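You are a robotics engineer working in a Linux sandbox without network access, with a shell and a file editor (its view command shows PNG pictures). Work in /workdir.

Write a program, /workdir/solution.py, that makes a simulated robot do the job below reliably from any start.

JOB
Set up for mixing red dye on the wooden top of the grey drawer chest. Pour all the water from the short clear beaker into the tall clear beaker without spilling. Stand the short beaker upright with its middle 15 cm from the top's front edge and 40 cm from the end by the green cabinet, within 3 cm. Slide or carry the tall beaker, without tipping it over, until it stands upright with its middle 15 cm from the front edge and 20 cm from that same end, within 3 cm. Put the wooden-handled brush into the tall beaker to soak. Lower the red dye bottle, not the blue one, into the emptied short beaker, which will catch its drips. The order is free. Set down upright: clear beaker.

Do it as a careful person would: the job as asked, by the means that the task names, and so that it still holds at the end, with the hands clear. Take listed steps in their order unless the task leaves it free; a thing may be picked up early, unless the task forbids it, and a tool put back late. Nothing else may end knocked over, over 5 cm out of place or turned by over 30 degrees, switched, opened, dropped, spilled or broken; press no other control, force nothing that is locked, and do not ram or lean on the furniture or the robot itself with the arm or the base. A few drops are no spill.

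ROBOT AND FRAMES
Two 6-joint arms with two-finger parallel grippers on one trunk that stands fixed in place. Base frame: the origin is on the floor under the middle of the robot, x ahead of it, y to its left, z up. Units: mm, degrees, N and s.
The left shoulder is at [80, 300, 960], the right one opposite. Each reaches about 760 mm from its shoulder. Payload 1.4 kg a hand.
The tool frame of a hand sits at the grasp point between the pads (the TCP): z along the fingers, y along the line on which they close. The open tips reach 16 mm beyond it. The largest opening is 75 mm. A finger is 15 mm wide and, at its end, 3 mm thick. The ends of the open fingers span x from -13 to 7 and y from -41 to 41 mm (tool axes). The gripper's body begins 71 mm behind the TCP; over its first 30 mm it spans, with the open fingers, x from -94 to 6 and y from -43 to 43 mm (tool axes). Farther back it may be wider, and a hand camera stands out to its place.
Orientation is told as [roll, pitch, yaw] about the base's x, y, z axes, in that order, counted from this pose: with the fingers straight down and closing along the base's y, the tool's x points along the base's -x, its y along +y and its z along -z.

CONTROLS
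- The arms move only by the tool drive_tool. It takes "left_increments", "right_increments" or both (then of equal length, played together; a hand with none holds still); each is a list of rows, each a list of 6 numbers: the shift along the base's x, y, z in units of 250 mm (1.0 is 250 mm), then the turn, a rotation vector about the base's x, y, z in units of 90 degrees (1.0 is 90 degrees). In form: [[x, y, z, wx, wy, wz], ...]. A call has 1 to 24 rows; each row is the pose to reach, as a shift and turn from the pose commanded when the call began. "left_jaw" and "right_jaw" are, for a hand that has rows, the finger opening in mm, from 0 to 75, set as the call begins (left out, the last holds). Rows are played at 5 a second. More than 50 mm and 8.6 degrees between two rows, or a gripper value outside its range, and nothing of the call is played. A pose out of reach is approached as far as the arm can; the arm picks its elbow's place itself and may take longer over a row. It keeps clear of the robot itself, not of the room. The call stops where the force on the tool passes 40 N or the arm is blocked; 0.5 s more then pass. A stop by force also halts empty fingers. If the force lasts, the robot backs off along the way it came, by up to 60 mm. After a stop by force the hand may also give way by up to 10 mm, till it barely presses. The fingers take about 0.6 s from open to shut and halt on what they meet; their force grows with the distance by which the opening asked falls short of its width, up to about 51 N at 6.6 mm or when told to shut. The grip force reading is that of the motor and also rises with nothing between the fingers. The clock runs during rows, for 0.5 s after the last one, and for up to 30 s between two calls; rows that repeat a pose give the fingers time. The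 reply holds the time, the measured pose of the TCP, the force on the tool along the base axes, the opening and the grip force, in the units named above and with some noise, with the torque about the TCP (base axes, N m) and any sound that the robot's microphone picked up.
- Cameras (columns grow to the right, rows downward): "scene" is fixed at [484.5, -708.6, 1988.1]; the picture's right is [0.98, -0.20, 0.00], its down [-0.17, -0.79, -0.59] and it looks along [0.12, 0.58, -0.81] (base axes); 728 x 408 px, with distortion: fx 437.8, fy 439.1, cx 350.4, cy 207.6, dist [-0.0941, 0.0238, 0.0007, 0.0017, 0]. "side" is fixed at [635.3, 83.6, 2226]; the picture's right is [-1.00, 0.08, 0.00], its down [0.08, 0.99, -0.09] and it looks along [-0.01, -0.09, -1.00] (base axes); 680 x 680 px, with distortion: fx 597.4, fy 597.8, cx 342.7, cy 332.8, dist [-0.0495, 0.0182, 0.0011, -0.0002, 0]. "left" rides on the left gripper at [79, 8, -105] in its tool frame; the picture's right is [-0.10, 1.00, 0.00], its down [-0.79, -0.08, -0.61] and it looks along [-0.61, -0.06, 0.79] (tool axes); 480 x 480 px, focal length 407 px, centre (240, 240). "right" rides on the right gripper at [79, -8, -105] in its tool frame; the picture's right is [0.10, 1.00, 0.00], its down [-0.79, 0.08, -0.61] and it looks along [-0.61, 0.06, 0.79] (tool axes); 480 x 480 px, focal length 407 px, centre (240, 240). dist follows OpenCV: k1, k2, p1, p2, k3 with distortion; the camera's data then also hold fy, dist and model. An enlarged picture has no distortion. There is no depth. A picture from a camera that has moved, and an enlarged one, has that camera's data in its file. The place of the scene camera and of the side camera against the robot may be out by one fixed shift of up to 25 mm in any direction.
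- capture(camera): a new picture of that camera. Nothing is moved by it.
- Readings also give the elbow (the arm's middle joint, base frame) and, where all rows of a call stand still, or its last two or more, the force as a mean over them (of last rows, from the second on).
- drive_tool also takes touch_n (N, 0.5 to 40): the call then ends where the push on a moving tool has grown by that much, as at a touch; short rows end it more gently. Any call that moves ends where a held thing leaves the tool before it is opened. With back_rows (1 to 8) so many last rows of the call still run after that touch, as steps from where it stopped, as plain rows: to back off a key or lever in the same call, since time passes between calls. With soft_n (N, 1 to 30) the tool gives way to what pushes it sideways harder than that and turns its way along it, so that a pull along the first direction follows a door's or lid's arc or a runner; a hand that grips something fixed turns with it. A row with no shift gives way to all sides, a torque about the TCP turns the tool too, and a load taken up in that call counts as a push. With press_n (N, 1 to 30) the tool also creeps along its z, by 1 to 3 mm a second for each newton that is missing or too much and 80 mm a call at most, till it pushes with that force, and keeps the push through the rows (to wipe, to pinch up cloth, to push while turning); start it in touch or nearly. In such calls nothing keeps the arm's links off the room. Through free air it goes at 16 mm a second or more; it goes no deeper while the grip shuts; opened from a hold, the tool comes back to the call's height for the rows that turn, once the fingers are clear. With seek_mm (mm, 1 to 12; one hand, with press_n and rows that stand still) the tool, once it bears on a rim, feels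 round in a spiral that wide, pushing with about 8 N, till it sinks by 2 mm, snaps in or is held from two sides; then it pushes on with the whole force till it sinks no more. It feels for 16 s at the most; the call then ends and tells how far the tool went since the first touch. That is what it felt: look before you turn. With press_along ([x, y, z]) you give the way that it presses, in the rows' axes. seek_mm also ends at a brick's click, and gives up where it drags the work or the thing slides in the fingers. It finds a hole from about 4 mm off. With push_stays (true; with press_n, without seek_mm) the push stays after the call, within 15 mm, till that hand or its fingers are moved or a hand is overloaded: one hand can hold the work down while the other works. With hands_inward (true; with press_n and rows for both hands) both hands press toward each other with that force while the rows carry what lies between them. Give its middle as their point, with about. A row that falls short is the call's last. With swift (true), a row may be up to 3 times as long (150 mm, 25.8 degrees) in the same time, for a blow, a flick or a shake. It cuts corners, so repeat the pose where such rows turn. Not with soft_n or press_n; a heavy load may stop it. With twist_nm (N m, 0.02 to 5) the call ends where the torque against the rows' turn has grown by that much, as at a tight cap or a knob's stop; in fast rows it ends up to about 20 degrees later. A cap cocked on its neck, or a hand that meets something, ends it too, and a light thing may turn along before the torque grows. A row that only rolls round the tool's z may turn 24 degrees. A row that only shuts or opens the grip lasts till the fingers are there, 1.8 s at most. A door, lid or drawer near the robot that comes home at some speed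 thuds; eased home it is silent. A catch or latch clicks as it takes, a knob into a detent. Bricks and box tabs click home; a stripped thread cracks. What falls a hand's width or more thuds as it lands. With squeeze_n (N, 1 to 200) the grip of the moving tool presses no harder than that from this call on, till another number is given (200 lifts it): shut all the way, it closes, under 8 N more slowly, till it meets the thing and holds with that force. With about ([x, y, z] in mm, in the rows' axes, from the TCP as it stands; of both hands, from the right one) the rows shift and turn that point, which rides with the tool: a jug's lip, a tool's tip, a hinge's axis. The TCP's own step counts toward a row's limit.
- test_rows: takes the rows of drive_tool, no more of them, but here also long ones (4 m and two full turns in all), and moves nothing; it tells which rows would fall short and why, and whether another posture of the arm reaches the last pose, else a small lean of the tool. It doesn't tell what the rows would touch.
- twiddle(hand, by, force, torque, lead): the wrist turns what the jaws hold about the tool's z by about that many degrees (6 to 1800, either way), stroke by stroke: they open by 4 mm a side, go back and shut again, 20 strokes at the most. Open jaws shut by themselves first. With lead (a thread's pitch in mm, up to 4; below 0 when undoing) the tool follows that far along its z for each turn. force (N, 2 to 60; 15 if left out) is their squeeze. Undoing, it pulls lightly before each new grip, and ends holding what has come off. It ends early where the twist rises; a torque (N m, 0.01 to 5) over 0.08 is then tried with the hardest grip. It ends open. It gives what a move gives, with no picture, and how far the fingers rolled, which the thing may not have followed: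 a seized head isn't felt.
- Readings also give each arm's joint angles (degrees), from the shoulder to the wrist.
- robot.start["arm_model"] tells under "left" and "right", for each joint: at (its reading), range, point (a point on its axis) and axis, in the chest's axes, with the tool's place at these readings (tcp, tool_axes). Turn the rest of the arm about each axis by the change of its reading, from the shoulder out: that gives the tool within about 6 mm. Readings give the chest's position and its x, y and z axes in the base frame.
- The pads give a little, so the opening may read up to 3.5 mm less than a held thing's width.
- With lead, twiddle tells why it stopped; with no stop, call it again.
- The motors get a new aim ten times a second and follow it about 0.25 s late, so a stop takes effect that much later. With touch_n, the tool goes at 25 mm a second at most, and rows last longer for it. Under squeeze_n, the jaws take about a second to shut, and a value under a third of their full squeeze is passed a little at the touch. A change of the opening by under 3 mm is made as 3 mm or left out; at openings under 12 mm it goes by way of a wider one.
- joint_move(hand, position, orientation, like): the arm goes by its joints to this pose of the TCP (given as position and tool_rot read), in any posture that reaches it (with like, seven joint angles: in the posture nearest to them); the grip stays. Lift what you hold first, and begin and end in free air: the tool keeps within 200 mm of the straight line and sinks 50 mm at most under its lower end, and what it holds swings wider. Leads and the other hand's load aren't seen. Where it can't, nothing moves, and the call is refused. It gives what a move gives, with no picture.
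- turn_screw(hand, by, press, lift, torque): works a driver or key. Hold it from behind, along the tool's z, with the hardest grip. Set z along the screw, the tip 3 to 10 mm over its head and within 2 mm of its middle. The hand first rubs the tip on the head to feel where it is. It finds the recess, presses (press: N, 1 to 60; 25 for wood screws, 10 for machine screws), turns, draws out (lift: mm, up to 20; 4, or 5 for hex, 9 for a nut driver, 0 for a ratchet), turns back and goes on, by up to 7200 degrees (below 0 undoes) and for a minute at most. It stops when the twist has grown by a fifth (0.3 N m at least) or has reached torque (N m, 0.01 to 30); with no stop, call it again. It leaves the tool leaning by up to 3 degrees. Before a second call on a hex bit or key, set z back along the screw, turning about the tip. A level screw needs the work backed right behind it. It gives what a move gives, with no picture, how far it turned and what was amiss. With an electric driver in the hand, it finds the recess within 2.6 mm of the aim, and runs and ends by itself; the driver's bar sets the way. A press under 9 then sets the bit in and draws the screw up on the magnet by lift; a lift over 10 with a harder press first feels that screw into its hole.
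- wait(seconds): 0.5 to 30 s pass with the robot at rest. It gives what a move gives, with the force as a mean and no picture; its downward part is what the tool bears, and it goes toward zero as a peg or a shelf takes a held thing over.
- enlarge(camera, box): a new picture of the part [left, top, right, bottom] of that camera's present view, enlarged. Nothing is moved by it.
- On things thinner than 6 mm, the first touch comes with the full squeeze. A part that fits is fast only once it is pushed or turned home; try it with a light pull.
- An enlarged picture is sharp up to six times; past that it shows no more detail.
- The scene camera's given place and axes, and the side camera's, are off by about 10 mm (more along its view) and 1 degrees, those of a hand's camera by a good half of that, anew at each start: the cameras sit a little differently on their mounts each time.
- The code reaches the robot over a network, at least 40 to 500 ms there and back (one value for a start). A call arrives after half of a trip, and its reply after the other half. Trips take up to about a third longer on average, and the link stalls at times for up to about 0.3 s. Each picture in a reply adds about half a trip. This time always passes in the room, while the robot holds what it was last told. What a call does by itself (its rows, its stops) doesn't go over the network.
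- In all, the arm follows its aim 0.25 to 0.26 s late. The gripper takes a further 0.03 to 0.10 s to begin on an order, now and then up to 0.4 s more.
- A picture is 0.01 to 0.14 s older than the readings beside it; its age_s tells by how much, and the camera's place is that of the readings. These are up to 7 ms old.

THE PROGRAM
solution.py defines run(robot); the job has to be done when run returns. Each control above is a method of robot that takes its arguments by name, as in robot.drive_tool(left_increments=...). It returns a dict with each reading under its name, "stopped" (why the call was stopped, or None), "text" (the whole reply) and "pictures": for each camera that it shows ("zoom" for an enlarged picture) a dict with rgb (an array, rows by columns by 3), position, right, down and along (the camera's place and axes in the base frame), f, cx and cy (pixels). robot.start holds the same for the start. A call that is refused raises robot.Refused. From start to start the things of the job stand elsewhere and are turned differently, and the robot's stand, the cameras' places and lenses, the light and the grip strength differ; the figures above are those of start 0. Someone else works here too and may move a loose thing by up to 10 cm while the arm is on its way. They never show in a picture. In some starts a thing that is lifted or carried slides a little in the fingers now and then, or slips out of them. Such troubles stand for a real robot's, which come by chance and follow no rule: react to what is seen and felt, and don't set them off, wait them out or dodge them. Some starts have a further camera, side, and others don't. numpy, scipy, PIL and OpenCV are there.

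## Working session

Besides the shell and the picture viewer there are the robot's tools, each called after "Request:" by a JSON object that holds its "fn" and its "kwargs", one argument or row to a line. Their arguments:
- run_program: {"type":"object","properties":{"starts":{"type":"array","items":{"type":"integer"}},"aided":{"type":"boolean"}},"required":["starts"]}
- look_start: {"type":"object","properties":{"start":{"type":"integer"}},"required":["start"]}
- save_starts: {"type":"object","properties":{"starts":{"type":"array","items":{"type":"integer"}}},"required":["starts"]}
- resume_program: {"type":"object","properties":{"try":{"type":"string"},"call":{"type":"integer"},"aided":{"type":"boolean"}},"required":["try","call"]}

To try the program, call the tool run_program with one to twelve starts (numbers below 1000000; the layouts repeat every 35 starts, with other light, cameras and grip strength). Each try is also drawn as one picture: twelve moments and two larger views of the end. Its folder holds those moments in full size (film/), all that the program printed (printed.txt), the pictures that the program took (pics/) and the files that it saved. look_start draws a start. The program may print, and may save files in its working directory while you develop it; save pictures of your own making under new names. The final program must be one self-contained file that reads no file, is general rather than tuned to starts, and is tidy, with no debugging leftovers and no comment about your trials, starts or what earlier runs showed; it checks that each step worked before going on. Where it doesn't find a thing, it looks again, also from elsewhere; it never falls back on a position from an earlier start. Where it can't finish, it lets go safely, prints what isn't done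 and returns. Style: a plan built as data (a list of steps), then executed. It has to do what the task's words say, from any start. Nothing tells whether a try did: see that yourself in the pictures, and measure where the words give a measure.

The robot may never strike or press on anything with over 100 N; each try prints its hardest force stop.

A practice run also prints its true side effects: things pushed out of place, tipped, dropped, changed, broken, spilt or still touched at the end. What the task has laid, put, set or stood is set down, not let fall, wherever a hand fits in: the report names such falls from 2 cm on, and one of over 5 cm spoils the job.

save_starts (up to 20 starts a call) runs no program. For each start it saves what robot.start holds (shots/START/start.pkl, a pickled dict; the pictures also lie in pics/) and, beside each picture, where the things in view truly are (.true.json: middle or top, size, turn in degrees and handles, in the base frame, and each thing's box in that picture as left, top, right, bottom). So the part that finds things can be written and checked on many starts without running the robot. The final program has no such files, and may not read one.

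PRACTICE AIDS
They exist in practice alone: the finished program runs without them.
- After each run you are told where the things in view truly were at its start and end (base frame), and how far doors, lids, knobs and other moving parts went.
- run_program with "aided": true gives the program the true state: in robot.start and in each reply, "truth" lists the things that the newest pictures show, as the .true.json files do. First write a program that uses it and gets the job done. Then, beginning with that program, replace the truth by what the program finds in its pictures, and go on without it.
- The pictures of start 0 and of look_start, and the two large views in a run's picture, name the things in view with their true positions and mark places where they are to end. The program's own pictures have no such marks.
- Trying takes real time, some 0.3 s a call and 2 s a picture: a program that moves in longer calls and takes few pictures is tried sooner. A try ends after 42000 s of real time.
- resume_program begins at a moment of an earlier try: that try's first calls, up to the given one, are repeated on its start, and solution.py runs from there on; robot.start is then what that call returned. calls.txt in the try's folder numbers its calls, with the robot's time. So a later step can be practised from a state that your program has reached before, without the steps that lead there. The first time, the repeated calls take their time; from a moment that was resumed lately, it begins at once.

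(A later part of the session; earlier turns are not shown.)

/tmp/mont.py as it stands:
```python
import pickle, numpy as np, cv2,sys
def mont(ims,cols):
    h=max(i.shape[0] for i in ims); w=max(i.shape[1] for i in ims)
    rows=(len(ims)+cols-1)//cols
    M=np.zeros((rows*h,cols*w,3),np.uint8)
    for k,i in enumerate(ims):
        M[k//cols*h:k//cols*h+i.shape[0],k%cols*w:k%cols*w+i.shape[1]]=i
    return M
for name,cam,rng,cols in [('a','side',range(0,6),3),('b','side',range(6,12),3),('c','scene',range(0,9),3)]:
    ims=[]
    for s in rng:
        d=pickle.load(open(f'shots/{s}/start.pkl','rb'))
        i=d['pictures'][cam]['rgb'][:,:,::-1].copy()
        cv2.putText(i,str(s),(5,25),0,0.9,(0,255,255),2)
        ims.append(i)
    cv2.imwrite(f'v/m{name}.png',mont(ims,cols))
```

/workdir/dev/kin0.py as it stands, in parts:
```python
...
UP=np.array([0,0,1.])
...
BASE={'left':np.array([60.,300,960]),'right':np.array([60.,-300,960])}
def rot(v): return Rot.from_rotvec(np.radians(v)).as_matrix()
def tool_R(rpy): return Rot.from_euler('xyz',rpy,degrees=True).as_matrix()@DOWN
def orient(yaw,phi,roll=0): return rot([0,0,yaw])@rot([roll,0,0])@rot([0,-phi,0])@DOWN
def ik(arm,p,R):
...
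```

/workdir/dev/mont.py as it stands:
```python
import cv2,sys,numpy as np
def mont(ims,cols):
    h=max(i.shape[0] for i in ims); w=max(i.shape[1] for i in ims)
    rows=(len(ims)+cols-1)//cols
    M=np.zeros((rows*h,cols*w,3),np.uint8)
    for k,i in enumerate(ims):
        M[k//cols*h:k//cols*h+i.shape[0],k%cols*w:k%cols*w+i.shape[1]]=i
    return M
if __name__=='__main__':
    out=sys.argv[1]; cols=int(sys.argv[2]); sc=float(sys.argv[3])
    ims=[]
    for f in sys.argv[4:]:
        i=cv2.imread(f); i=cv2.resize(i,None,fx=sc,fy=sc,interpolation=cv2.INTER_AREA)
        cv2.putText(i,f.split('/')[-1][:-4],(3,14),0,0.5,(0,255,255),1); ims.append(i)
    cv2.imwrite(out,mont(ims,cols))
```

```bash
cd /workdir; cat > dev/lib0.py <<'E'
import pickle
def proj(c,P):
    P=np.atleast_2d(P)-c['position']; z=P@c['along']; x=P@c['right']/z; y=P@c['down']/z
    if 'dist' in c:
        k1,k2,p1,p2,k3=c['dist']; r2=x*x+y*y; g=1+k1*r2+k2*r2*r2
        x,y=x*g+2*p1*x*y+p2*(r2+2*x*x), y*g+p1*(r2+2*y*y)+2*p2*x*y
    return np.stack([c['f']*x+c['cx'],c.get('fy',c['f'])*y+c['cy']],1)
class X:
    def __init__(s,robot): s.robot=robot; s.r=dict(robot.start); s.log=[]; s.cams={k:v for k,v in robot.start['pictures'].items()}
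    def pose(s,a): return np.array(s.r[a+'_position']),tool_R(s.r[a+'_tool_rot'])
    def show(s,a,tag=''):
        r=s.r; print(tag,'t',r['clock'],r[a+'_position'],r[a+'_tool_rot'],'F',r[a+'_force'],'w',r[a+'_gripper_width'],r[a+'_grasp_force'],r['stopped'] or '',[l for l in r['text'].split('\n') if ':' not in l or 'reach' in l or 'sound' in l or 'heard' in l])
    def path(s,a,poses,jaw=None,**kw):
        for i in range(0,len(poses),24):
            p0,R0=s.pose(a) if i==0 else poses[i-1]
            rows=[list(np.r_[(p-p0)/250,Rot.from_matrix(R@R0.T).as_rotvec(degrees=True)/90]) for p,R in poses[i:i+24]]
            k={a+'_increments':rows}
            if jaw is not None: k[a+'_jaw']=jaw
            s.r=s.robot.drive_tool(**k,**kw)
            if s.r['stopped']: break
    def go(s,a,p,R,step=25,turn=6,fix=1,jaw=None,**kw):
        p=np.array(p,float)
        for k in range(fix+1):
            p0,R0=s.pose(a); w=Rot.from_matrix(R@R0.T).as_rotvec(degrees=True)
            n=int(max(np.linalg.norm(p-p0)/step,np.linalg.norm(w)/turn))+1
            s.path(a,[(p0+(p-p0)*t,rot(w*t)@R0) for t in np.arange(1,n+1)/n],jaw,**kw)
            if s.r['stopped']: break
    def jaw(s,a,w,n=4,**kw): s.r=s.robot.drive_tool(**{a+'_increments':[[0]*6]*n,a+'_jaw':w},**kw)
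    def keep(s,tag,cam,r):
        pic=list(r['pictures'].values())[0]
        s.log.append(dict(tag=tag,cam=cam,pic=pic,truth=r.get('truth'),r={k:v for k,v in s.r.items() if k not in('pictures','truth','text')}))
        return r
    def cap(s,cam,tag=''): return s.keep(tag,cam,s.robot.capture(camera=cam))
    def zoom(s,cam,P,half,tag=''):
        c=s.cams[cam]; u,v=proj(c,np.array(P,float))[0]; h=half*c['f']/((P-c['position'])@c['along'])
        H,W=c['rgb'].shape[:2]
        return s.keep(tag,cam,s.robot.enlarge(camera=cam,box=[int(max(0,u-h)),int(max(0,v-h)),int(min(W,u+h)),int(min(H,v+h))]))
    def save(s): pickle.dump(s.log,open('log.pkl','wb'))
def thing(r,name): return [t for t in r['truth'] if t['name']==name][0]
def az(a,p): return np.degrees(np.arctan2(p[1]-BASE[a][1],p[0]-BASE[a][0]))
E
cat > dev/e1.py <<'E'
def run(robot):
    x=X(robot); a='left'
    S=np.array(thing(robot.start,'rinse beaker')['centre']); T=np.array(thing(robot.start,'measuring beaker')['centre'])
    x.zoom('side',np.array([640.,0,920]),600,'table'); x.zoom('scene',np.array([640.,0,920]),600,'table')
    y=az(a,S); t=rot([0,0,y])[:,0]; n=np.cross(UP,t)
    for tag,back,side,z,phi,roll in [('a',200,0,1040,20,0),('b',130,0,1060,35,0),('c',100,0,1060,50,0),('d',90,0,1070,65,0),('e',60,40,1060,45,0),('f',130,0,1100,55,40),('g',130,0,1100,55,-40),('h',15,39,1040,42,0)]:
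        p=S-t*back+n*side; p[2]=z
        x.go(a,p,orient(y,phi,roll),jaw=75 if tag!='h' else 40); x.show(a,tag+str(p.round()))
        x.cap(a,tag); x.zoom('side',p,90,tag); x.zoom('scene',p,90,tag)
    p=S+t*8+n*38; p[2]=1005
    x.go(a,p,orient(y,42),step=10); x.show(a,'down'+str(p.round())); x.cap(a,'down'); x.zoom('side',p,90,'down'); x.zoom('scene',p,90,'down')
    x.jaw(a,0); x.show(a,'shut'); r=x.cap(a,'shut'); r=x.zoom('side',p,90,'shut'); print(thing(r,'rinse beaker')); x.zoom('scene',p,90,'shut')
    p=p+[0,0,40]
    x.go(a,p,orient(y,44),step=10); x.show(a,'up'+str(p.round())); x.cap(a,'up'); r=x.zoom('side',p,90,'up'); print(thing(r,'rinse beaker')); x.zoom('scene',p,90,'up')
    x.save()
E
cat > dev/mk.sh <<'E'
#!/bin/bash
cd /workdir; (sed '/^if __name__/,$d' dev/kin0.py; cat dev/lib0.py $1) > solution.py
E
chmod +x dev/mk.sh; dev/mk.sh dev/e1.py
```

```text
(no output)
```

Request:
{"fn": "run_program", "kwargs": {
  "starts": [0],
  "aided": true
}}

```text
start 0: the program ran to its end; ended at 38 s after 56 calls; force stops 0; side effects: rinse beaker is still touched; picture: runs/004_start0/film.png
truly, at the start (base frame, mm): rinse beaker middle [573.0, 219.0, 970.0], turned -4.0 degrees; measuring beaker middle [621.0, -32.0, 995.0], turned -148.0 degrees; pattern chest top top [639.0, -23.0, 920.0], turned -85.0 degrees; cement brush middle [325.0, 149.0, 928.0], turned 98.0 degrees; dye bottle middle [637.0, 420.0, 985.0], turned 20.0 degrees; counter pattern middle [513.0, -289.0, 921.0], turned -85.0 degrees; dye bottle middle [706.0, 471.0, 985.0], turned 95.0 degrees
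truly, at the end (base frame, mm): rinse beaker middle [578.0, 224.0, 1000.0], turned 1.0 degrees; measuring beaker middle [621.0, -32.0, 995.0], turned -148.0 degrees; pattern chest top top [639.0, -23.0, 920.0], turned -85.0 degrees; cement brush middle [325.0, 149.0, 928.0], turned 98.0 degrees; dye bottle middle [637.0, 420.0, 985.0], turned 20.0 degrees; dye bottle middle [706.0, 471.0, 985.0], turned 95.0 degrees; counter pattern middle [513.0, -289.0, 921.0], turned -85.0 degrees; pattern chest size thirty-five drawer middle [531.0, -32.0, 799.0], slid to 0.0 (shut 0.0, open 437.0); pattern chest size thirty-six drawer middle [531.0, -32.0, 692.0], slid to 0.0 (shut 0.0, open 437.0)
truly, parts that move: pattern chest size thirty-five drawer slides from 0 (shut) to 437 (open) mm: 0 at the start, 0 to 0 on the way, 0 at the end; pattern chest size thirty-six drawer slides from 0 (shut) to 437 (open) mm: 0 at the start, 0 to 0 on the way, 0 at the end
a[ 375.  250. 1040.] t 3.0 [376.2, 249.8, 1038.3] [-0.3, -19.7, -8.7] F [1.3, 0.3, -0.6] w 75.0 0.0  []
b[ 445.  239. 1060.] t 5.9 [444.6, 239.4, 1059.3] [0.3, -35.0, -9.2] F [-4.5, 0.2, -3.0] w 75.0 0.0  []
c[ 474.  235. 1060.] t 8.8 [475.1, 234.1, 1060.1] [0.0, -50.1, -9.1] F [7.2, -1.2, 3.3] w 75.0 0.0  []
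d[ 484.  233. 1070.] t 11.8 [483.3, 233.2, 1070.1] [-0.2, -65.0, -8.7] F [2.6, -0.4, 1.2] w 75.0 0.0  []
e[ 520.  268. 1060.] t 15.0 [520.9, 267.0, 1060.3] [-0.4, -45.0, -9.0] F [-7.2, 0.5, -5.7] w 75.0 0.1  []
f[ 445.  239. 1100.] t 18.7 [444.5, 239.7, 1100.0] [55.9, -38.7, -51.7] F [3.0, -0.7, 0.1] w 75.0 0.1  []
g[ 445.  239. 1100.] t 23.8 [444.7, 238.9, 1098.5] [-55.5, -38.7, 33.5] F [-1.4, -1.5, 0.0] w 75.0 0.0  []
h[ 564.  260. 1040.] t 27.6 [565.2, 260.0, 1039.0] [0.1, -41.9, -9.2] F [-5.2, -0.1, -3.2] w 40.0 0.0  []
down[ 587.  255. 1005.] t 30.9 [587.4, 254.6, 1001.4] [0.1, -41.9, -9.1] F [0.9, -0.1, 1.7] w 40.0 0.0  []
shut t 33.6 [587.1, 252.0, 1002.9] [-0.8, -42.0, -8.8] F [-4.1, 2.7, 1.3] w 8.6 51.2  []
{'name': 'rinse beaker', 'centre': [578.0, 220.0, 971.0], 'size': [80.0, 78.0, 100.0], 'yaw': 0.0, 'tilt': 2, 'foot_top_z': [919.0, 1023.0]}
up[ 587.  255. 1045.] t 37.2 [586.0, 256.9, 1033.9] [0.5, -42.4, -9.2] F [-5.7, -0.4, -6.5] w 8.5 50.2  []
{'name': 'rinse beaker', 'centre': [577.0, 224.0, 1000.0], 'size': [80.0, 78.0, 100.0], 'yaw': 1.0, 'tilt': 4, 'foot_top_z': [946.0, 1053.0]}
```

```bash
cd /workdir; ls runs/004_start0; cat > dev/sheet.py <<'E'
import pickle,sys,cv2,numpy as np,glob
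sys.path.insert(0,'/workdir/dev')
from mont import mont
run=sys.argv[1]; cols=int(sys.argv[2]); size=int(sys.argv[3]); sel=sys.argv[4:]
log=pickle.load(open(glob.glob(f'/workdir/runs/{run}*/**/log.pkl',recursive=True)[0],'rb'))
ims=[]
for k,e in enumerate(log):
    if sel and not any(s==e['tag'] or s==e['tag']+':'+e['cam'] or s==':'+e['cam'] or s==str(k) for s in sel): continue
    i=e['pic']['rgb'][:,:,::-1]; f=size/max(i.shape[:2]); i=cv2.resize(i,None,fx=f,fy=f,interpolation=cv2.INTER_AREA)
    cv2.putText(i,f"{k} {e['tag']} {e['cam']}",(3,14),0,0.5,(0,255,255),1); ims.append(i)
cv2.imwrite('/workdir/v/a.png',mont(ims,cols))
E
python3 dev/sheet.py 004 4 460 :left up:side up:scene
```

```text
calls.txt
film
film.png
log.pkl
pics
printed.txt
solution.py
```

View /workdir/v/a.png

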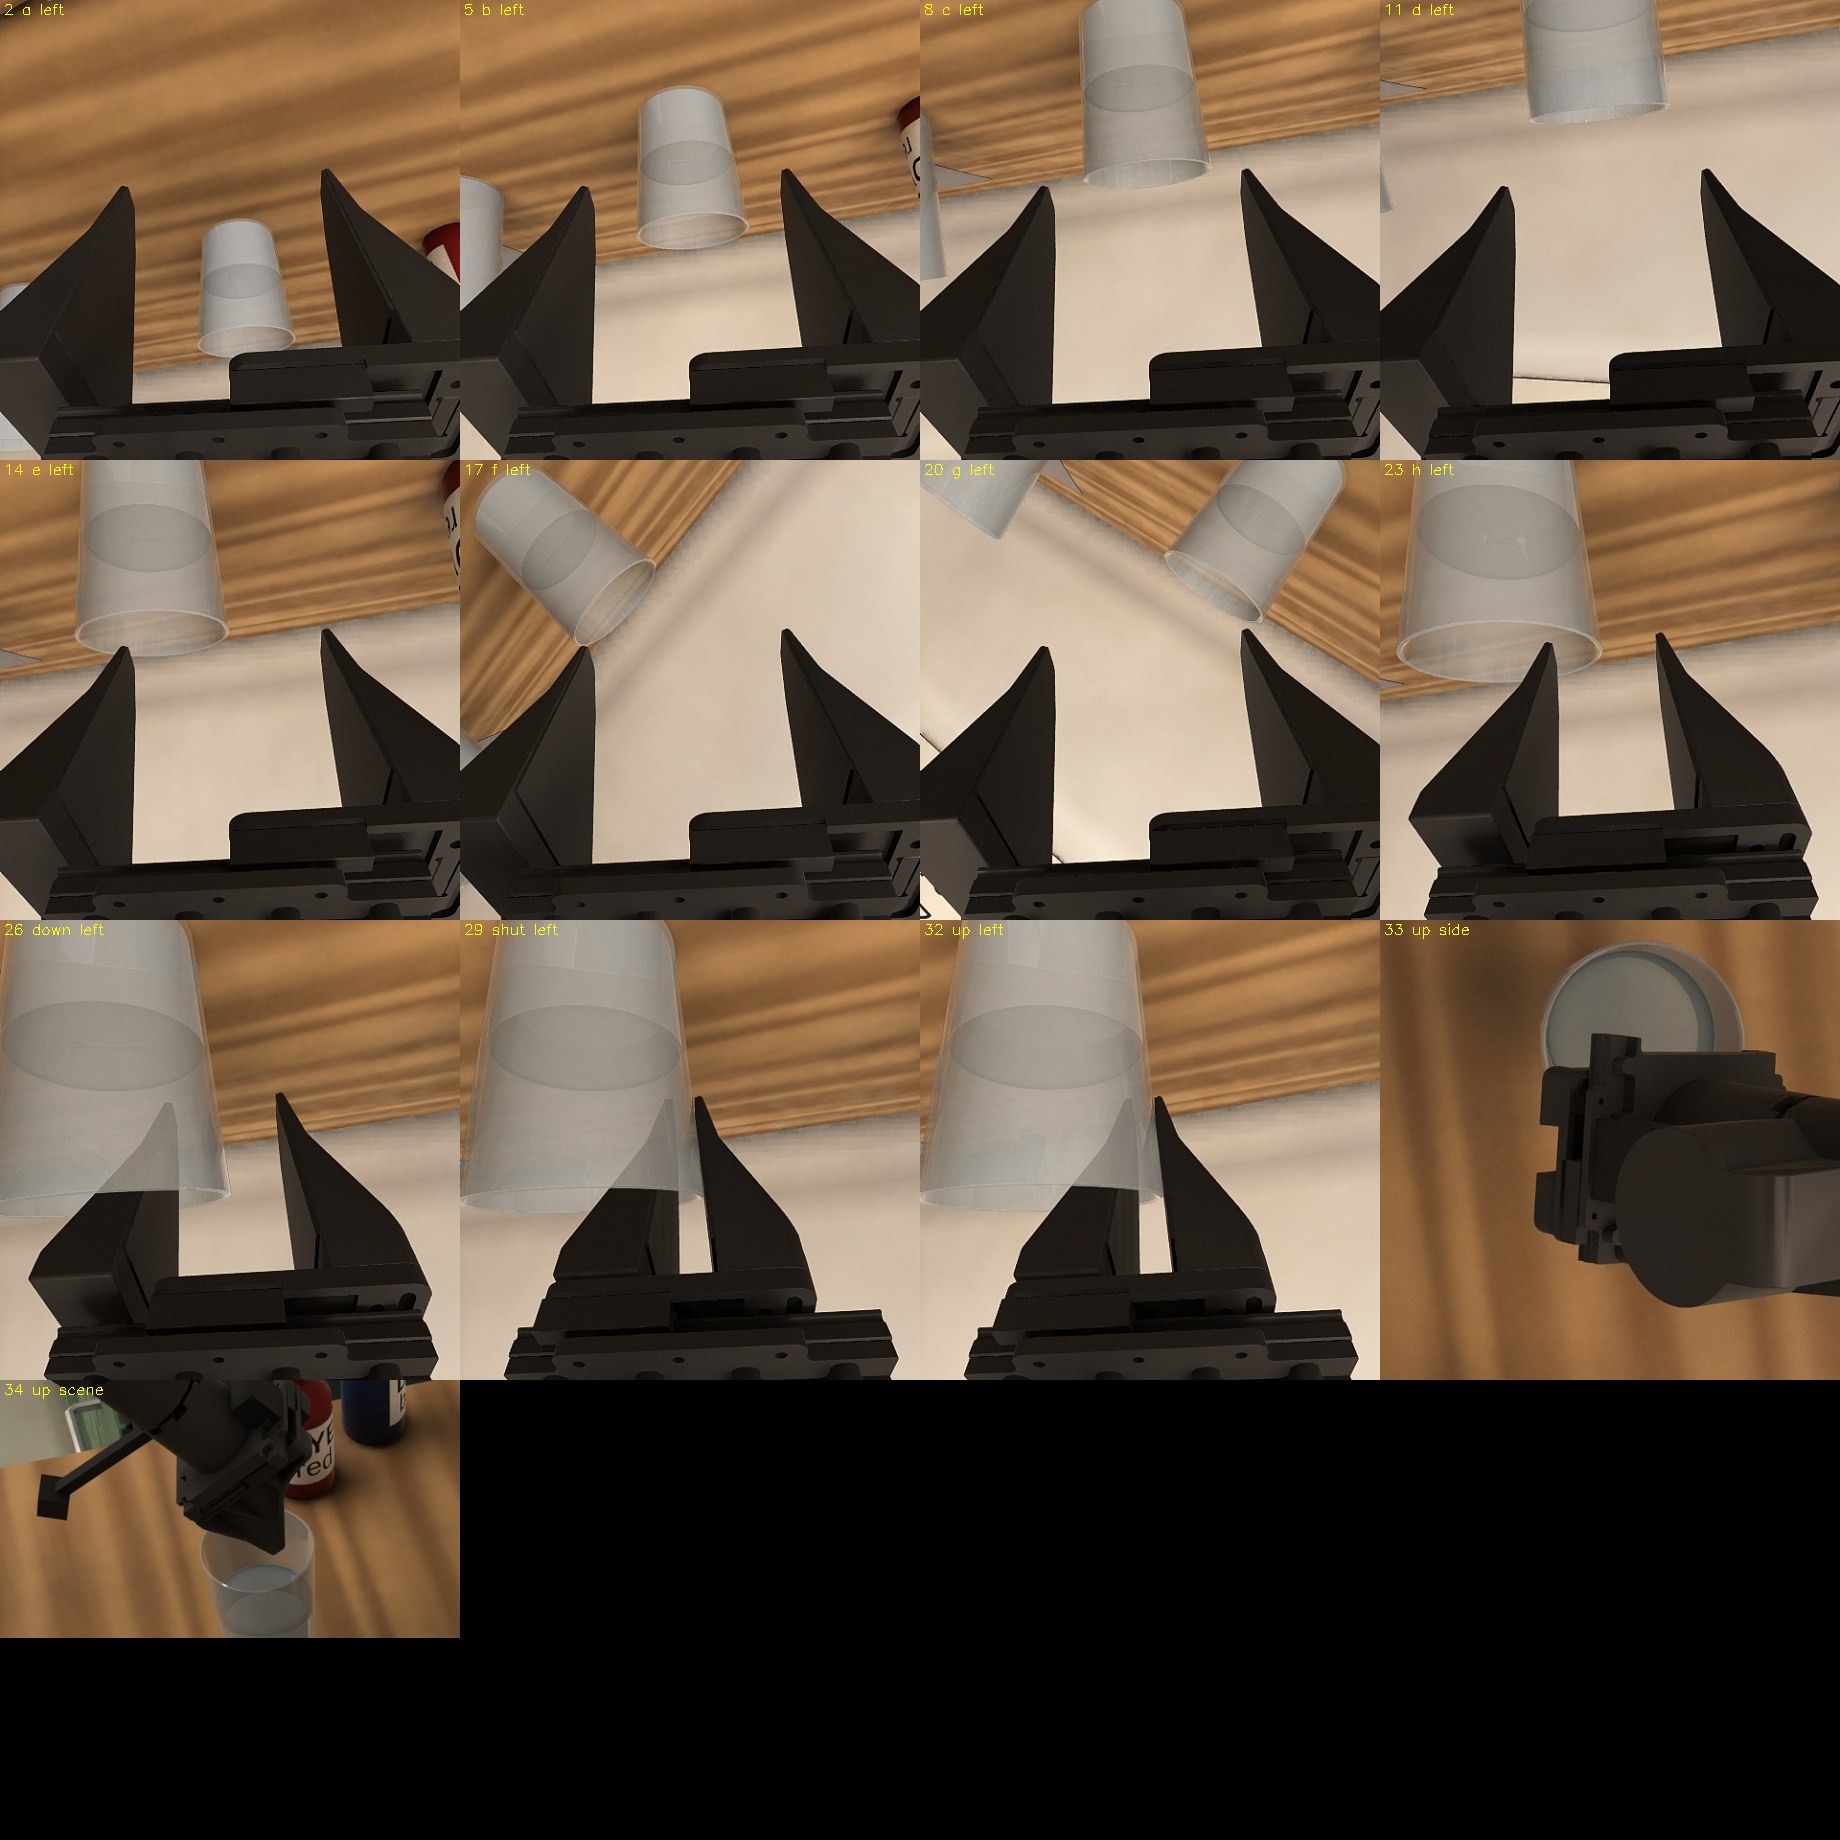

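```bash
cd /workdir; cat > dev/ov.py <<'E'
import pickle,sys,cv2,numpy as np,glob
sys.path.insert(0,'/workdir/dev')
from mont import mont
from kin0 import *
exec(open('/workdir/dev/lib0.py').read())
log=pickle.load(open('/workdir/runs/004_start0/log.pkl','rb'))
a=np.linspace(0,2*np.pi,60); C=np.stack([np.cos(a),np.sin(a),0*a],1)
ims=[]
yaw=np.radians(-85); u=np.array([np.cos(yaw),np.sin(yaw),0]); v=np.cross(UP,u)
for k in [0,1,2,5,8,14,17,20,23]:
    e=log[k]; c=e['pic']; i=c['rgb'][:,:,::-1].copy()
    def line(P,col=(0,255,0)):
        P=P[(P-c['position'])@c['along']>20]
        if len(P)>1: cv2.polylines(i,[np.round((proj(c,P)-.5)*16).astype(np.int32)],False,col,1,cv2.LINE_AA,4)
    line([573,219,920]+34*C); line([573,219,1020]+40*C); line([621,-32,920]+43*C); line([621,-32,1070]+50*C)
    cs=[np.array([639,-23,920])+u*530*p+v*320*q for p,q in [(-1,-1),(1,-1),(1,1),(-1,1),(-1,-1)]]
    for p,q in zip(cs,cs[1:]): line(np.linspace(p,q,50),(255,0,0))
    f=480/max(i.shape[:2]); ims.append(cv2.resize(i,None,fx=f,fy=f,interpolation=cv2.INTER_AREA))
cv2.imwrite('/workdir/v/a.png',mont(ims,3))
E
python3 dev/ov.py
```

```text
(no output)
```

View /workdir/v/a.png

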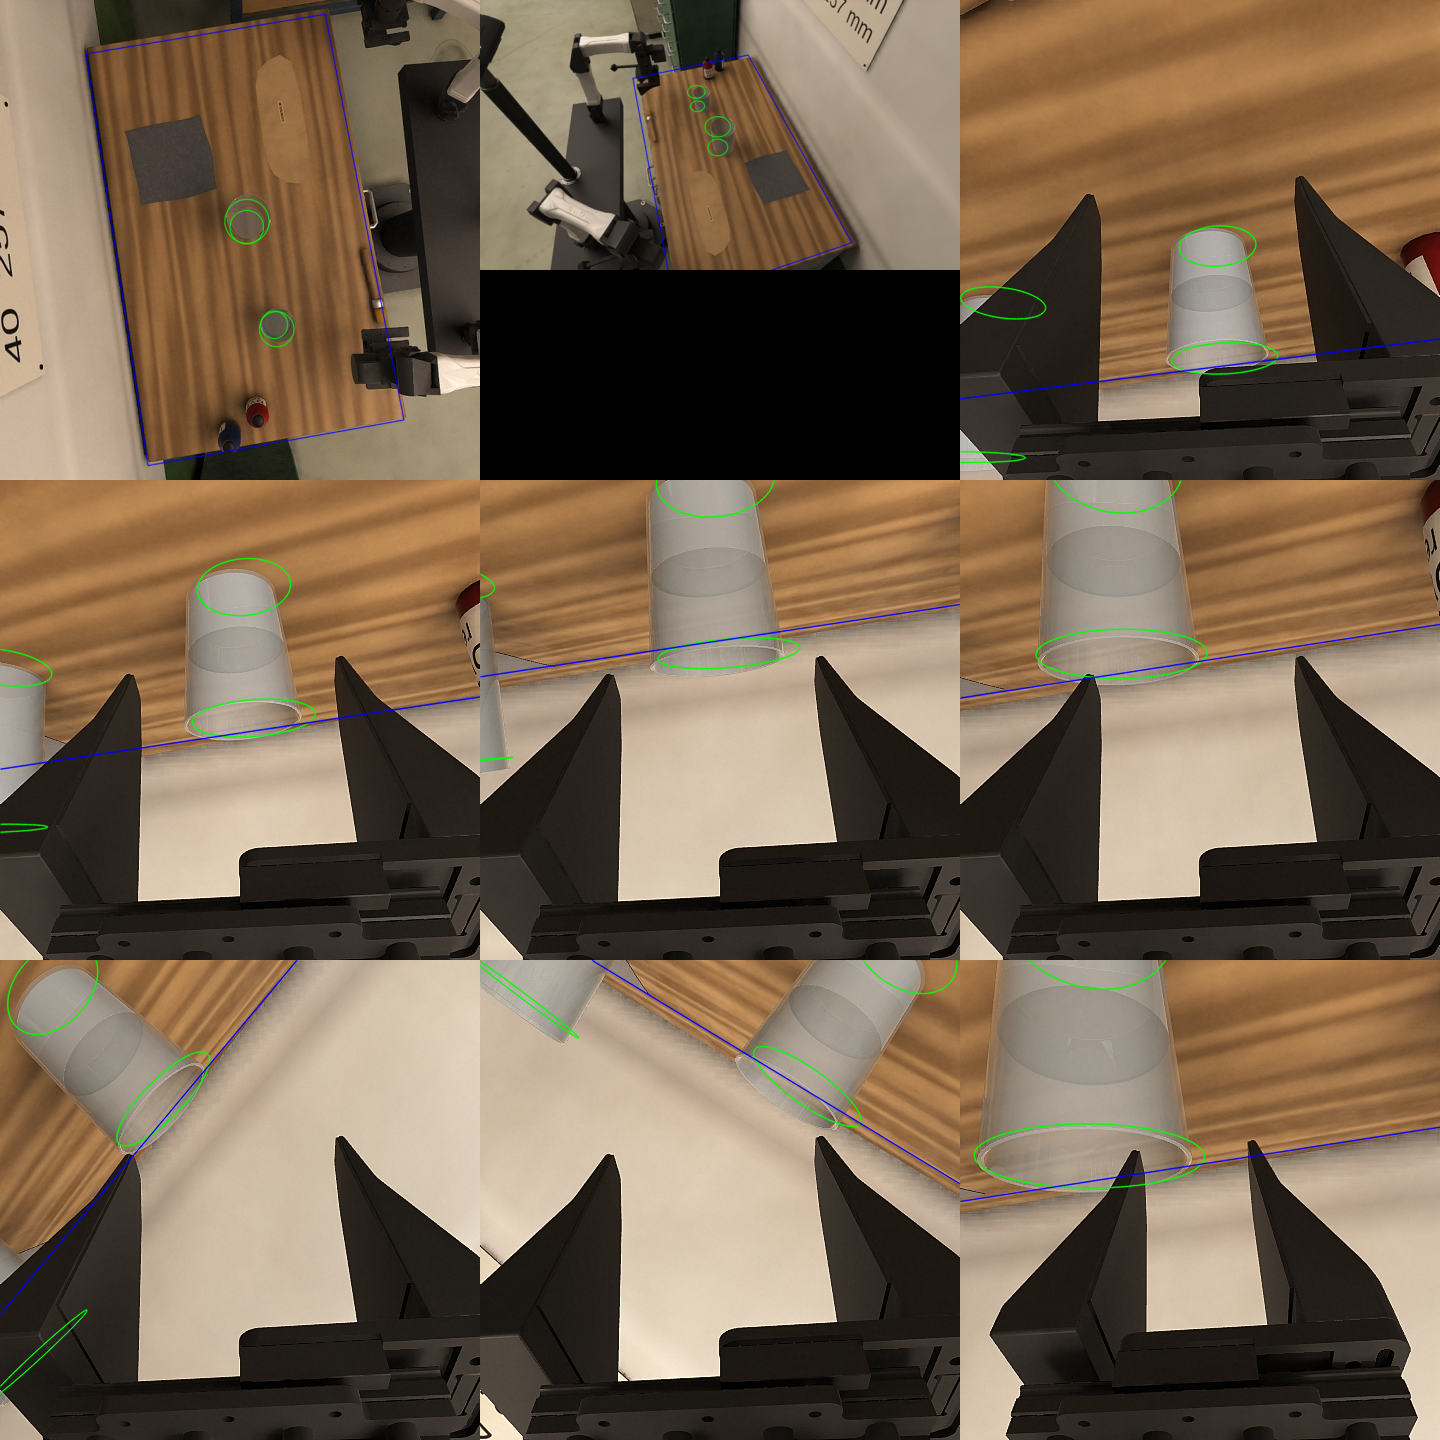

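```bash
cd /workdir; cat > dev/e2.py <<'E'
def run(robot):
    x=X(robot); a='left'
    B=np.array(thing(robot.start,'dye bottle')['centre']); K=np.array(thing(robot.start,'cement brush')['centre'])
    x.zoom('side',K,105,'brush'); x.zoom('scene',K,105,'brush'); x.zoom('scene',B,80,'bottle')
    x.go(a,[290,300,1010],orient(0,55),jaw=75); x.show(a,'park'); x.cap('scene','park'); x.cap(a,'park')
    y=az(a,B); t=rot([0,0,y])[:,0]
    p=B-t*70; p[2]=1020
    x.go(a,p,orient(y,45)); x.show(a,'bottle'+str(p.round())); x.cap(a,'bottle')
    x.go(a,[480,380,1010],orient(10,35),fix=0); x.show(a,'free')
    def step(d,n=1,**kw):
        x.r=robot.drive_tool(left_increments=[list(np.r_[np.array(d)/250,0,0,0])]*n,**kw); x.show(a,str(d))
    for d in [[0,0,3]]*5+[[0,0,-3]]*6+[[3,0,0]]*3+[[-3,0,0]]*4+[[0,3,0]]*3+[[0,-3,0]]*4: step(d)
    x.go(a,[470,380,950],orient(10,25),jaw=30); x.show(a,'low')
    for d in [[0,0,-4]]*11: step(d)
    step([0,0,30])
    x.path(a,[(x.pose(a)[0]-[0,0,5*k],x.pose(a)[1]) for k in range(1,12)],touch_n=6); x.show(a,'touch'); print(x.r['text'][:300])
    step([0,0,0]); step([0,0,40])
    x.go(a,[350,110,1000],orient(-82,0)@rot([0,25,0]),jaw=50); x.show(a,'brush'); x.cap(a,'brush')
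    x.go(a,[335,90,965],orient(-82,0)@rot([0,25,0])); x.show(a,'brush'); x.cap(a,'brush');x.zoom('scene',x.pose(a)[0]+[0,0,100],190,'hand')
    x.save()
E
dev/mk.sh dev/e2.py; python3 - <<'E'
import sys; sys.path.insert(0,'/workdir/dev')
from kin0 import *
R=orient(-82,0)@rot([0,25,0]); print(R.round(2), ik('left',[350,110,1000],R))
E
```

```text
[[-0.13  0.99 -0.06]
 [ 0.9   0.14  0.42]
 [ 0.42  0.   -0.91]] (array([[-44.40809638,  45.08766656,  46.03184045, 109.15930704,
         14.94022431,  34.90529093]]), array([495.86268733]))
```

Request:
{"fn": "run_program", "kwargs": {
  "starts": [0],
  "aided": true
}}

```text
start 0: the program ran to its end; ended at 56 s after 60 calls; force stops 0; side effects: none; picture: runs/005_start0/film.png
truly, at the start (base frame, mm): rinse beaker middle [573.0, 219.0, 970.0], turned -4.0 degrees; measuring beaker middle [621.0, -32.0, 995.0], turned -148.0 degrees; pattern chest top top [639.0, -23.0, 920.0], turned -85.0 degrees; cement brush middle [325.0, 149.0, 928.0], turned 98.0 degrees; dye bottle middle [637.0, 420.0, 985.0], turned 20.0 degrees; counter pattern middle [513.0, -289.0, 921.0], turned -85.0 degrees; dye bottle middle [706.0, 471.0, 985.0], turned 95.0 degrees
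truly, at the end (base frame, mm): rinse beaker middle [573.0, 219.0, 970.0], turned -4.0 degrees; measuring beaker middle [621.0, -32.0, 995.0], turned -148.0 degrees; pattern chest top top [639.0, -23.0, 920.0], turned -85.0 degrees; cement brush middle [325.0, 149.0, 928.0], turned 98.0 degrees; dye bottle middle [637.0, 420.0, 985.0], turned 20.0 degrees; pattern chest size thirty-five drawer middle [531.0, -32.0, 799.0], slid to 0.0 (shut 0.0, open 437.0); counter pattern middle [513.0, -289.0, 921.0], turned -85.0 degrees; pattern chest size thirty-six drawer middle [531.0, -32.0, 692.0], slid to 0.0 (shut 0.0, open 437.0); dye bottle middle [706.0, 471.0, 985.0], turned 95.0 degrees
truly, parts that move: pattern chest size thirty-five drawer slides from 0 (shut) to 437 (open) mm: 0 at the start, 0 to 0 on the way, 0 at the end; pattern chest size thirty-six drawer slides from 0 (shut) to 437 (open) mm: 0 at the start, 0 to 0 on the way, 0 at the end
33.0 [478.7, 380.2, 1002.2] [0.0, -33.9, 10.3] F [3.9, 1.4, 2.2] w 75.0 0.0  []
low t 35.3 [469.0, 380.3, 949.4] [0.1, -25.1, 10.2] F [-1.6, -1.1, 0.4] w 30.1 0.2  []
[0, 0, -4] t 36.1 [469.9, 380.0, 949.0] [0.1, -25.3, 10.2] F [-1.3, -0.1, 1.5] w 30.1 0.0  []
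[0, 0, -4] t 37.2 [469.8, 380.4, 945.3] [0.1, -25.3, 10.2] F [0.4, 0.0, 1.9] w 30.1 0.1  []
[0, 0, -4] t 38.1 [470.1, 380.5, 940.7] [0.1, -25.2, 10.2] F [3.8, -0.4, 2.7] w 30.1 0.0  []
[0, 0, -4] t 39.0 [470.0, 380.1, 939.8] [0.1, -25.2, 10.2] F [3.2, 0.3, 5.2] w 30.0 0.0  []
[0, 0, -4] t 39.8 [470.0, 380.2, 939.6] [0.1, -25.2, 10.2] F [3.8, 1.0, 9.1] w 30.0 0.1  []
[0, 0, -4] t 40.7 [470.0, 380.2, 939.4] [0.1, -25.6, 10.2] F [3.0, 0.6, 10.5] w 30.0 0.1  []
[0, 0, -4] t 41.6 [469.9, 380.1, 938.9] [0.1, -25.9, 10.2] F [2.0, 0.2, 11.6] w 30.0 0.1  []
[0, 0, -4] t 42.5 [469.8, 380.1, 938.7] [0.1, -26.2, 10.2] F [0.5, -0.3, 12.6] w 29.9 0.0  []
[0, 0, -4] t 43.3 [469.8, 380.2, 938.5] [0.1, -26.5, 10.2] F [-0.8, -0.8, 13.7] w 29.9 0.0  []
[0, 0, -4] t 44.2 [469.7, 380.3, 938.2] [0.1, -26.8, 10.2] F [-0.9, 0.4, 14.5] w 29.9 0.1  []
[0, 0, -4] t 45.1 [469.7, 380.3, 938.0] [0.1, -27.1, 10.2] F [-2.5, -0.8, 16.3] w 29.9 0.0  []
[0, 0, 30] t 46.0 [468.1, 380.2, 939.7] [0.1, -25.7, 10.2] F [-8.5, -2.1, -0.4] w 30.0 0.1  []
touch t 47.3 [468.0, 379.3, 944.5] [0.1, -25.4, 10.1] F [0.2, 0.4, 1.5] w 30.1 0.0 stopped in row 3 (left hand): the force on the tool changed by as much as was asked; the commanded pose now lies on the row's line, as far along as the tool got []
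clock: 47.3
left_position: [468.0, 379.3, 944.5]
left_tool_rot: [0.1, -25.4, 10.1]
left_force: [0.2, 0.4, 1.5]
left_wrist_torque: [-0.05, 0.11, 0.0]
left_gripper_width: 30.1
left_grasp_force: 0.0
left_joint angles: [-11.0, 18.1, 0.0, 92.6, 43.9, 89.7, -0.8]
left_elbow: [159.8, 318.9, 1211.0]
right_p
[0, 0, 0] t 48.2 [468.0, 379.8, 939.9] [0.0, -24.7, 10.2] F [-4.3, -0.4, -2.1] w 30.1 0.1  []
[0, 0, 40] t 49.0 [468.9, 380.3, 977.2] [0.0, -24.4, 10.3] F [-7.5, -2.5, -2.9] w 30.1 0.1  []
brush t 53.0 [385.8, 195.9, 994.0] [9.1, 9.6, -52.2] F [1.0, 0.5, -0.6] w 50.2 0.0  ['left hand out of reach, approached as far as the arm can: row 1 (row 1: joint 4 at its end (1 is at the shoulder); short by 13.0 mm and 5.0 degrees)']
brush t 55.0 [377.8, 180.2, 988.8] [8.9, 11.2, -56.4] F [0.4, -0.3, 1.4] w 50.2 0.3  ['left hand out of reach, approached as far as the arm can: row 1 (row 1: joint 4 at its end (1 is at the shoulder); short by 9.0 mm and 3.0 degrees)']
```

```bash
cd /workdir; head -30 runs/005_start0/printed.txt | cut -c1-100; python3 dev/sheet.py 005 4 480
```

```text
park t 4.5 [289.6, 300.1, 1009.3] [-0.2, -54.8, 0.2] F [0.8, 0.0, 1.8] w 75.0 0.0  []
bottle[ 568.  406. 1020.] t 9.1 [569.2, 406.6, 1018.9] [0.2, -44.9, 11.5] F [-9.7, -3.0, -3.7] w 75.
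free t 11.1 [483.3, 385.2, 1004.4] [0.1, -34.5, 10.9] F [-2.9, 0.3, -1.7] w 75.0 0.0  []
[0, 0, 3] t 11.9 [481.0, 384.2, 1004.6] [0.0, -33.9, 10.9] F [-2.5, -0.1, -2.8] w 75.0 0.0  []
[0, 0, 3] t 12.8 [481.1, 383.5, 1008.1] [0.0, -34.0, 10.8] F [-0.9, 0.4, -2.2] w 75.0 0.1  []
[0, 0, 3] t 13.7 [480.9, 383.6, 1010.9] [0.0, -34.0, 10.8] F [-2.0, -0.1, -2.9] w 75.0 0.1  []
[0, 0, 3] t 14.5 [480.7, 383.5, 1013.6] [0.0, -33.9, 10.8] F [-5.7, 0.1, -4.2] w 75.0 0.1  []
[0, 0, 3] t 15.5 [481.1, 383.7, 1018.5] [0.0, -34.2, 10.8] F [-1.8, 1.2, -2.4] w 75.0 0.1  []
[0, 0, -3] t 16.3 [481.3, 383.8, 1018.4] [0.0, -34.2, 10.8] F [0.3, 0.6, 0.8] w 75.0 0.1  []
[0, 0, -3] t 17.2 [481.3, 383.5, 1016.1] [0.0, -34.2, 10.8] F [7.0, 1.2, 3.3] w 75.0 0.2  []
[0, 0, -3] t 18.2 [481.5, 383.6, 1013.6] [0.0, -34.1, 10.8] F [5.9, 2.3, 3.1] w 75.0 0.0  []
[0, 0, -3] t 19.0 [480.5, 383.5, 1008.8] [0.0, -33.9, 10.8] F [3.5, 1.3, 1.9] w 75.0 0.0  []
[0, 0, -3] t 19.9 [481.5, 383.7, 1006.2] [0.0, -34.0, 10.8] F [5.6, 2.0, 1.9] w 75.0 0.0  []
[0, 0, -3] t 20.8 [480.9, 383.5, 1002.8] [0.0, -33.9, 10.8] F [3.7, 1.2, 1.8] w 75.0 0.1  []
[3, 0, 0] t 21.6 [481.2, 383.2, 1002.6] [0.0, -33.9, 10.8] F [-1.8, 0.4, -0.7] w 75.0 0.1  []
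[3, 0, 0] t 22.5 [483.4, 383.0, 1005.0] [0.0, -34.3, 10.7] F [-5.0, -0.4, -2.4] w 75.0 0.2  []
[3, 0, 0] t 23.4 [487.7, 382.8, 1005.1] [0.1, -34.5, 10.6] F [-2.4, 0.1, -1.4] w 75.0 0.0  []
[-3, 0, 0] t 24.3 [487.6, 382.7, 1005.3] [0.0, -34.5, 10.6] F [1.7, 1.0, 1.1] w 75.0 0.1  []
[-3, 0, 0] t 25.1 [485.7, 382.5, 1002.5] [0.0, -34.0, 10.6] F [8.6, 2.3, 3.2] w 75.0 0.0  []
[-3, 0, 0] t 26.0 [480.9, 382.3, 1000.8] [0.0, -33.7, 10.6] F [5.0, 1.9, 3.0] w 75.0 0.0  []
[-3, 0, 0] t 26.9 [478.9, 382.0, 1002.0] [0.0, -33.8, 10.7] F [5.3, 1.0, 1.8] w 75.0 0.1  []
[0, 3, 0] t 27.8 [478.5, 383.8, 1001.5] [0.1, -33.8, 10.6] F [2.6, -0.2, 1.6] w 75.0 0.1  []
[0, 3, 0] t 28.7 [477.7, 387.4, 1001.3] [0.2, -33.8, 10.7] F [3.1, 0.4, 1.4] w 75.0 0.1  []
[0, 3, 0] t 29.5 [477.3, 391.1, 1001.5] [0.2, -33.8, 10.7] F [2.3, -0.7, 0.2] w 75.0 0.1  []
[0, -3, 0] t 30.4 [477.5, 389.1, 1001.6] [0.3, -33.8, 10.6] F [3.4, 0.4, 0.7] w 75.0 0.1  []
[0, -3, 0] t 31.3 [477.8, 387.5, 1001.4] [0.2, -33.8, 10.5] F [2.3, 1.3, 0.7] w 75.0 0.0  []
[0, -3, 0] t 32.2 [478.4, 384.0, 1001.7] [0.1, -33.8, 10.4] F [3.7, 1.0, 0.7] w 75.0 0.0  []
[0, -3, 0] t 33.0 [478.7, 380.2, 1002.2] [0.0, -33.9, 10.3] F [3.9, 1.4, 2.2] w 75.0 0.0  []
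low t 35.3 [469.0, 380.3, 949.4] [0.1, -25.1, 10.2] F [-1.6, -1.1, 0.4] w 30.1 0.2  []
[0, 0, -4] t 36.1 [469.9, 380.0, 949.0] [0.1, -25.3, 10.2] F [-1.3, -0.1, 1.5] w 30.1 0.0  []
```

View /workdir/v/a.png

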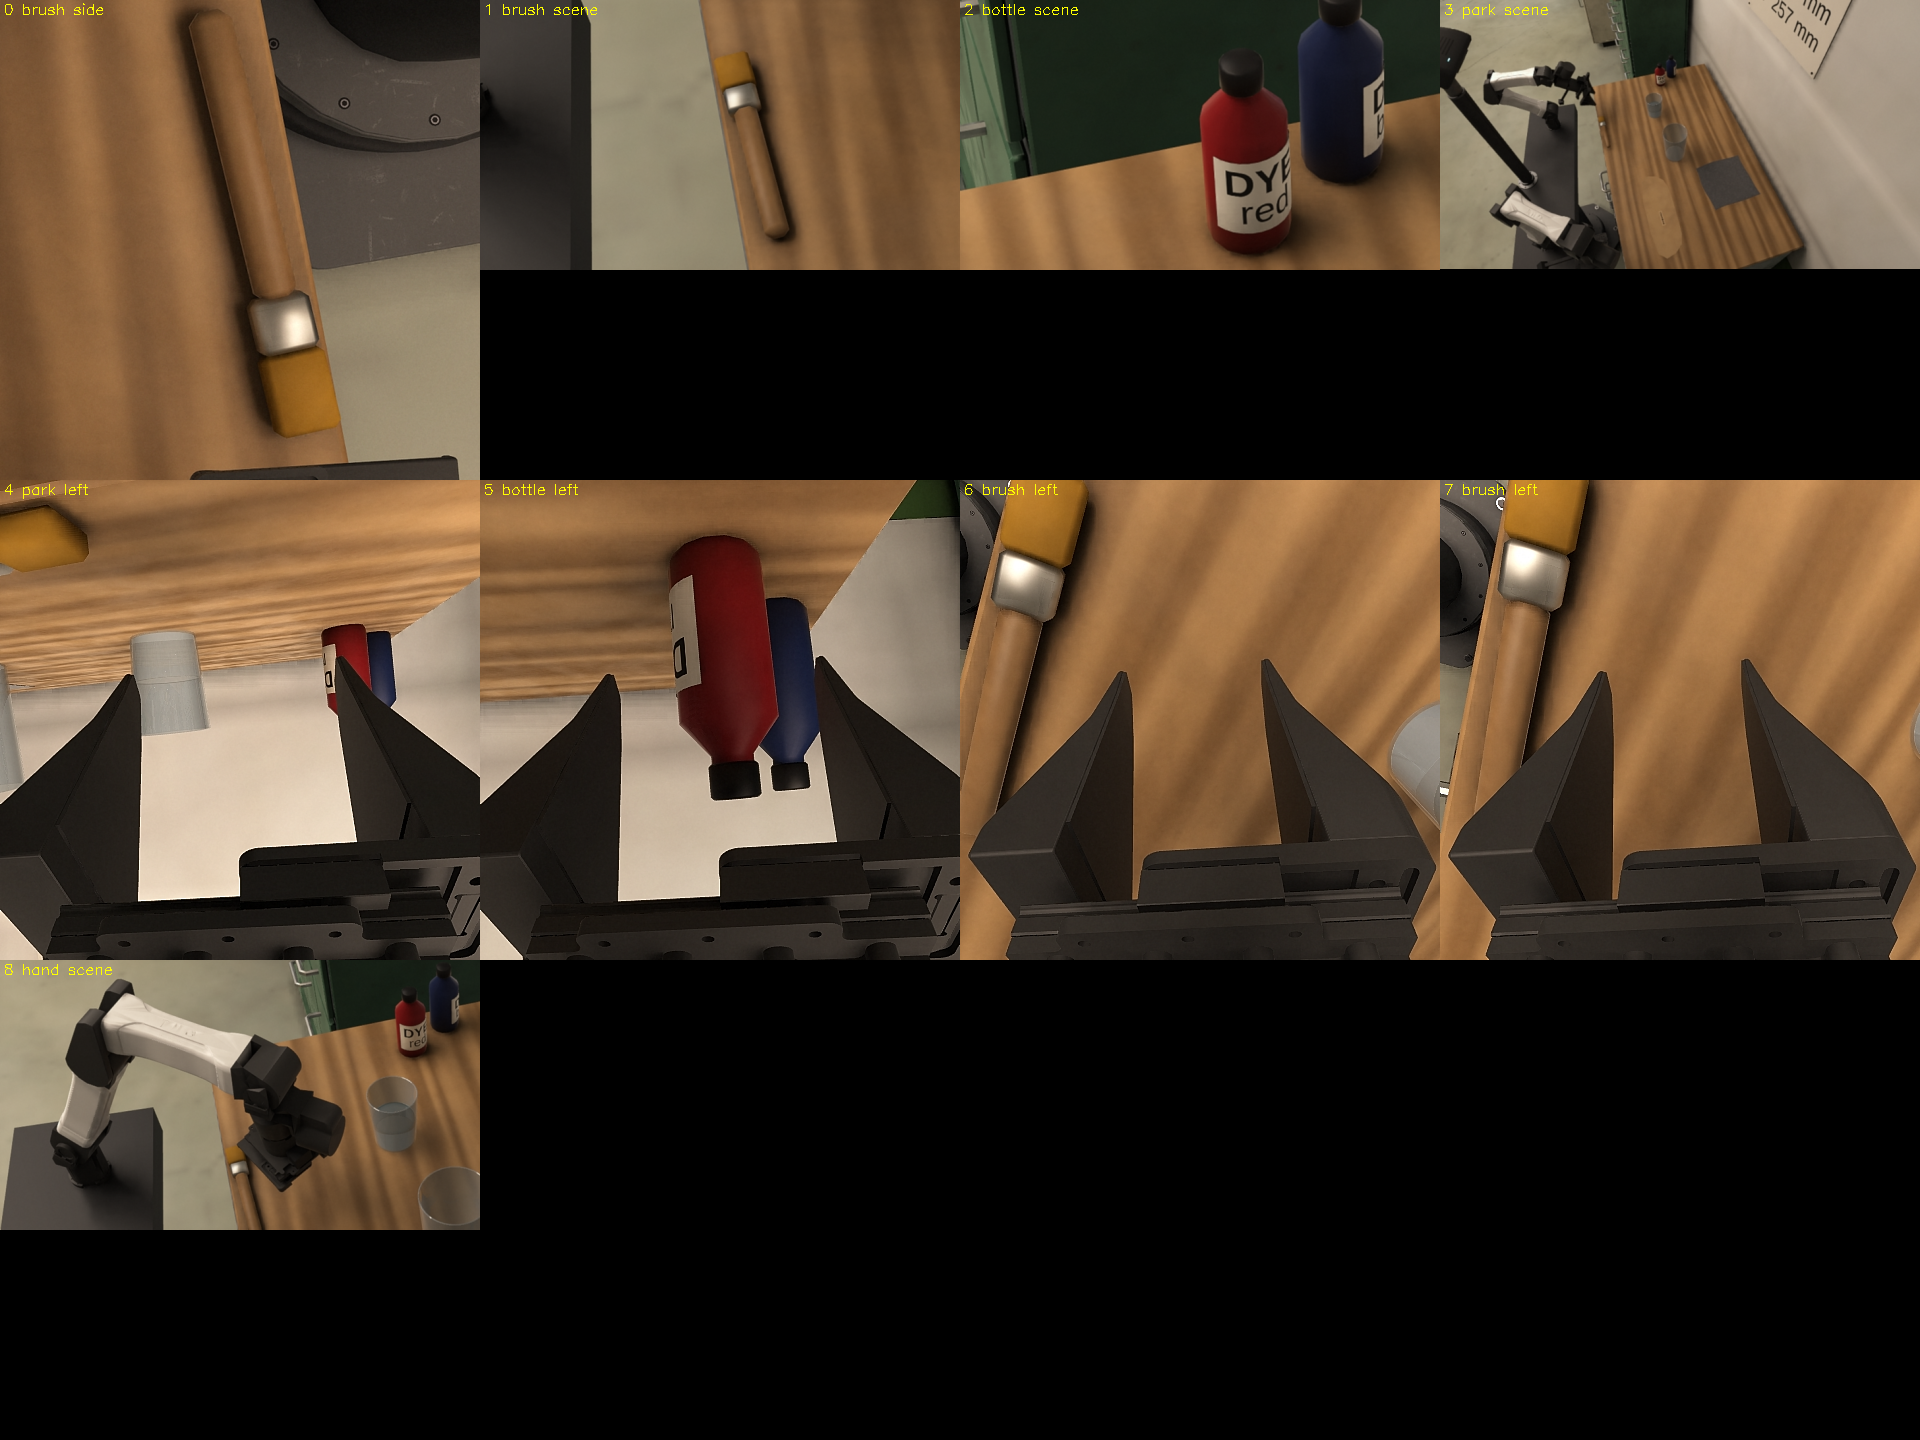

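```bash
mkdir -p /workdir/src; cd /workdir; cat > dev/bottle_fit.py <<'E'
import pickle,sys,cv2,numpy as np
sys.path.insert(0,'/workdir/dev')
from kin0 import *
exec(open('/workdir/dev/lib0.py').read())
from mont import mont
log=pickle.load(open('/workdir/runs/005_start0/log.pkl','rb'))
a=cv2.resize(log[5]['pic']['rgb'][30:340,160:340,::-1],None,fx=3,fy=3,interpolation=cv2.INTER_CUBIC)
l4=pickle.load(open('/workdir/runs/004_start0/log.pkl','rb'))
b=cv2.resize(l4[5]['pic']['rgb'][70:280,160:320,::-1],None,fx=4.4,fy=4.4,interpolation=cv2.INTER_CUBIC)
c=cv2.resize(l4[5]['pic']['rgb'][165:255,90:160,::-1],None,fx=5,fy=5,interpolation=cv2.INTER_CUBIC)
d=cv2.resize(l4[5]['pic']['rgb'][165:255,320:390,::-1],None,fx=5,fy=5,interpolation=cv2.INTER_CUBIC)
M=np.zeros((930,540+704+350,3),np.uint8); M[:930,:540]=a; M[:924,540:1244]=b; M[:450,1244:]=c; M[450:900,1244:]=d
cv2.imwrite('/workdir/v/a.png',M)
E
python3 dev/bottle_fit.py
```

```text
(no output)
```

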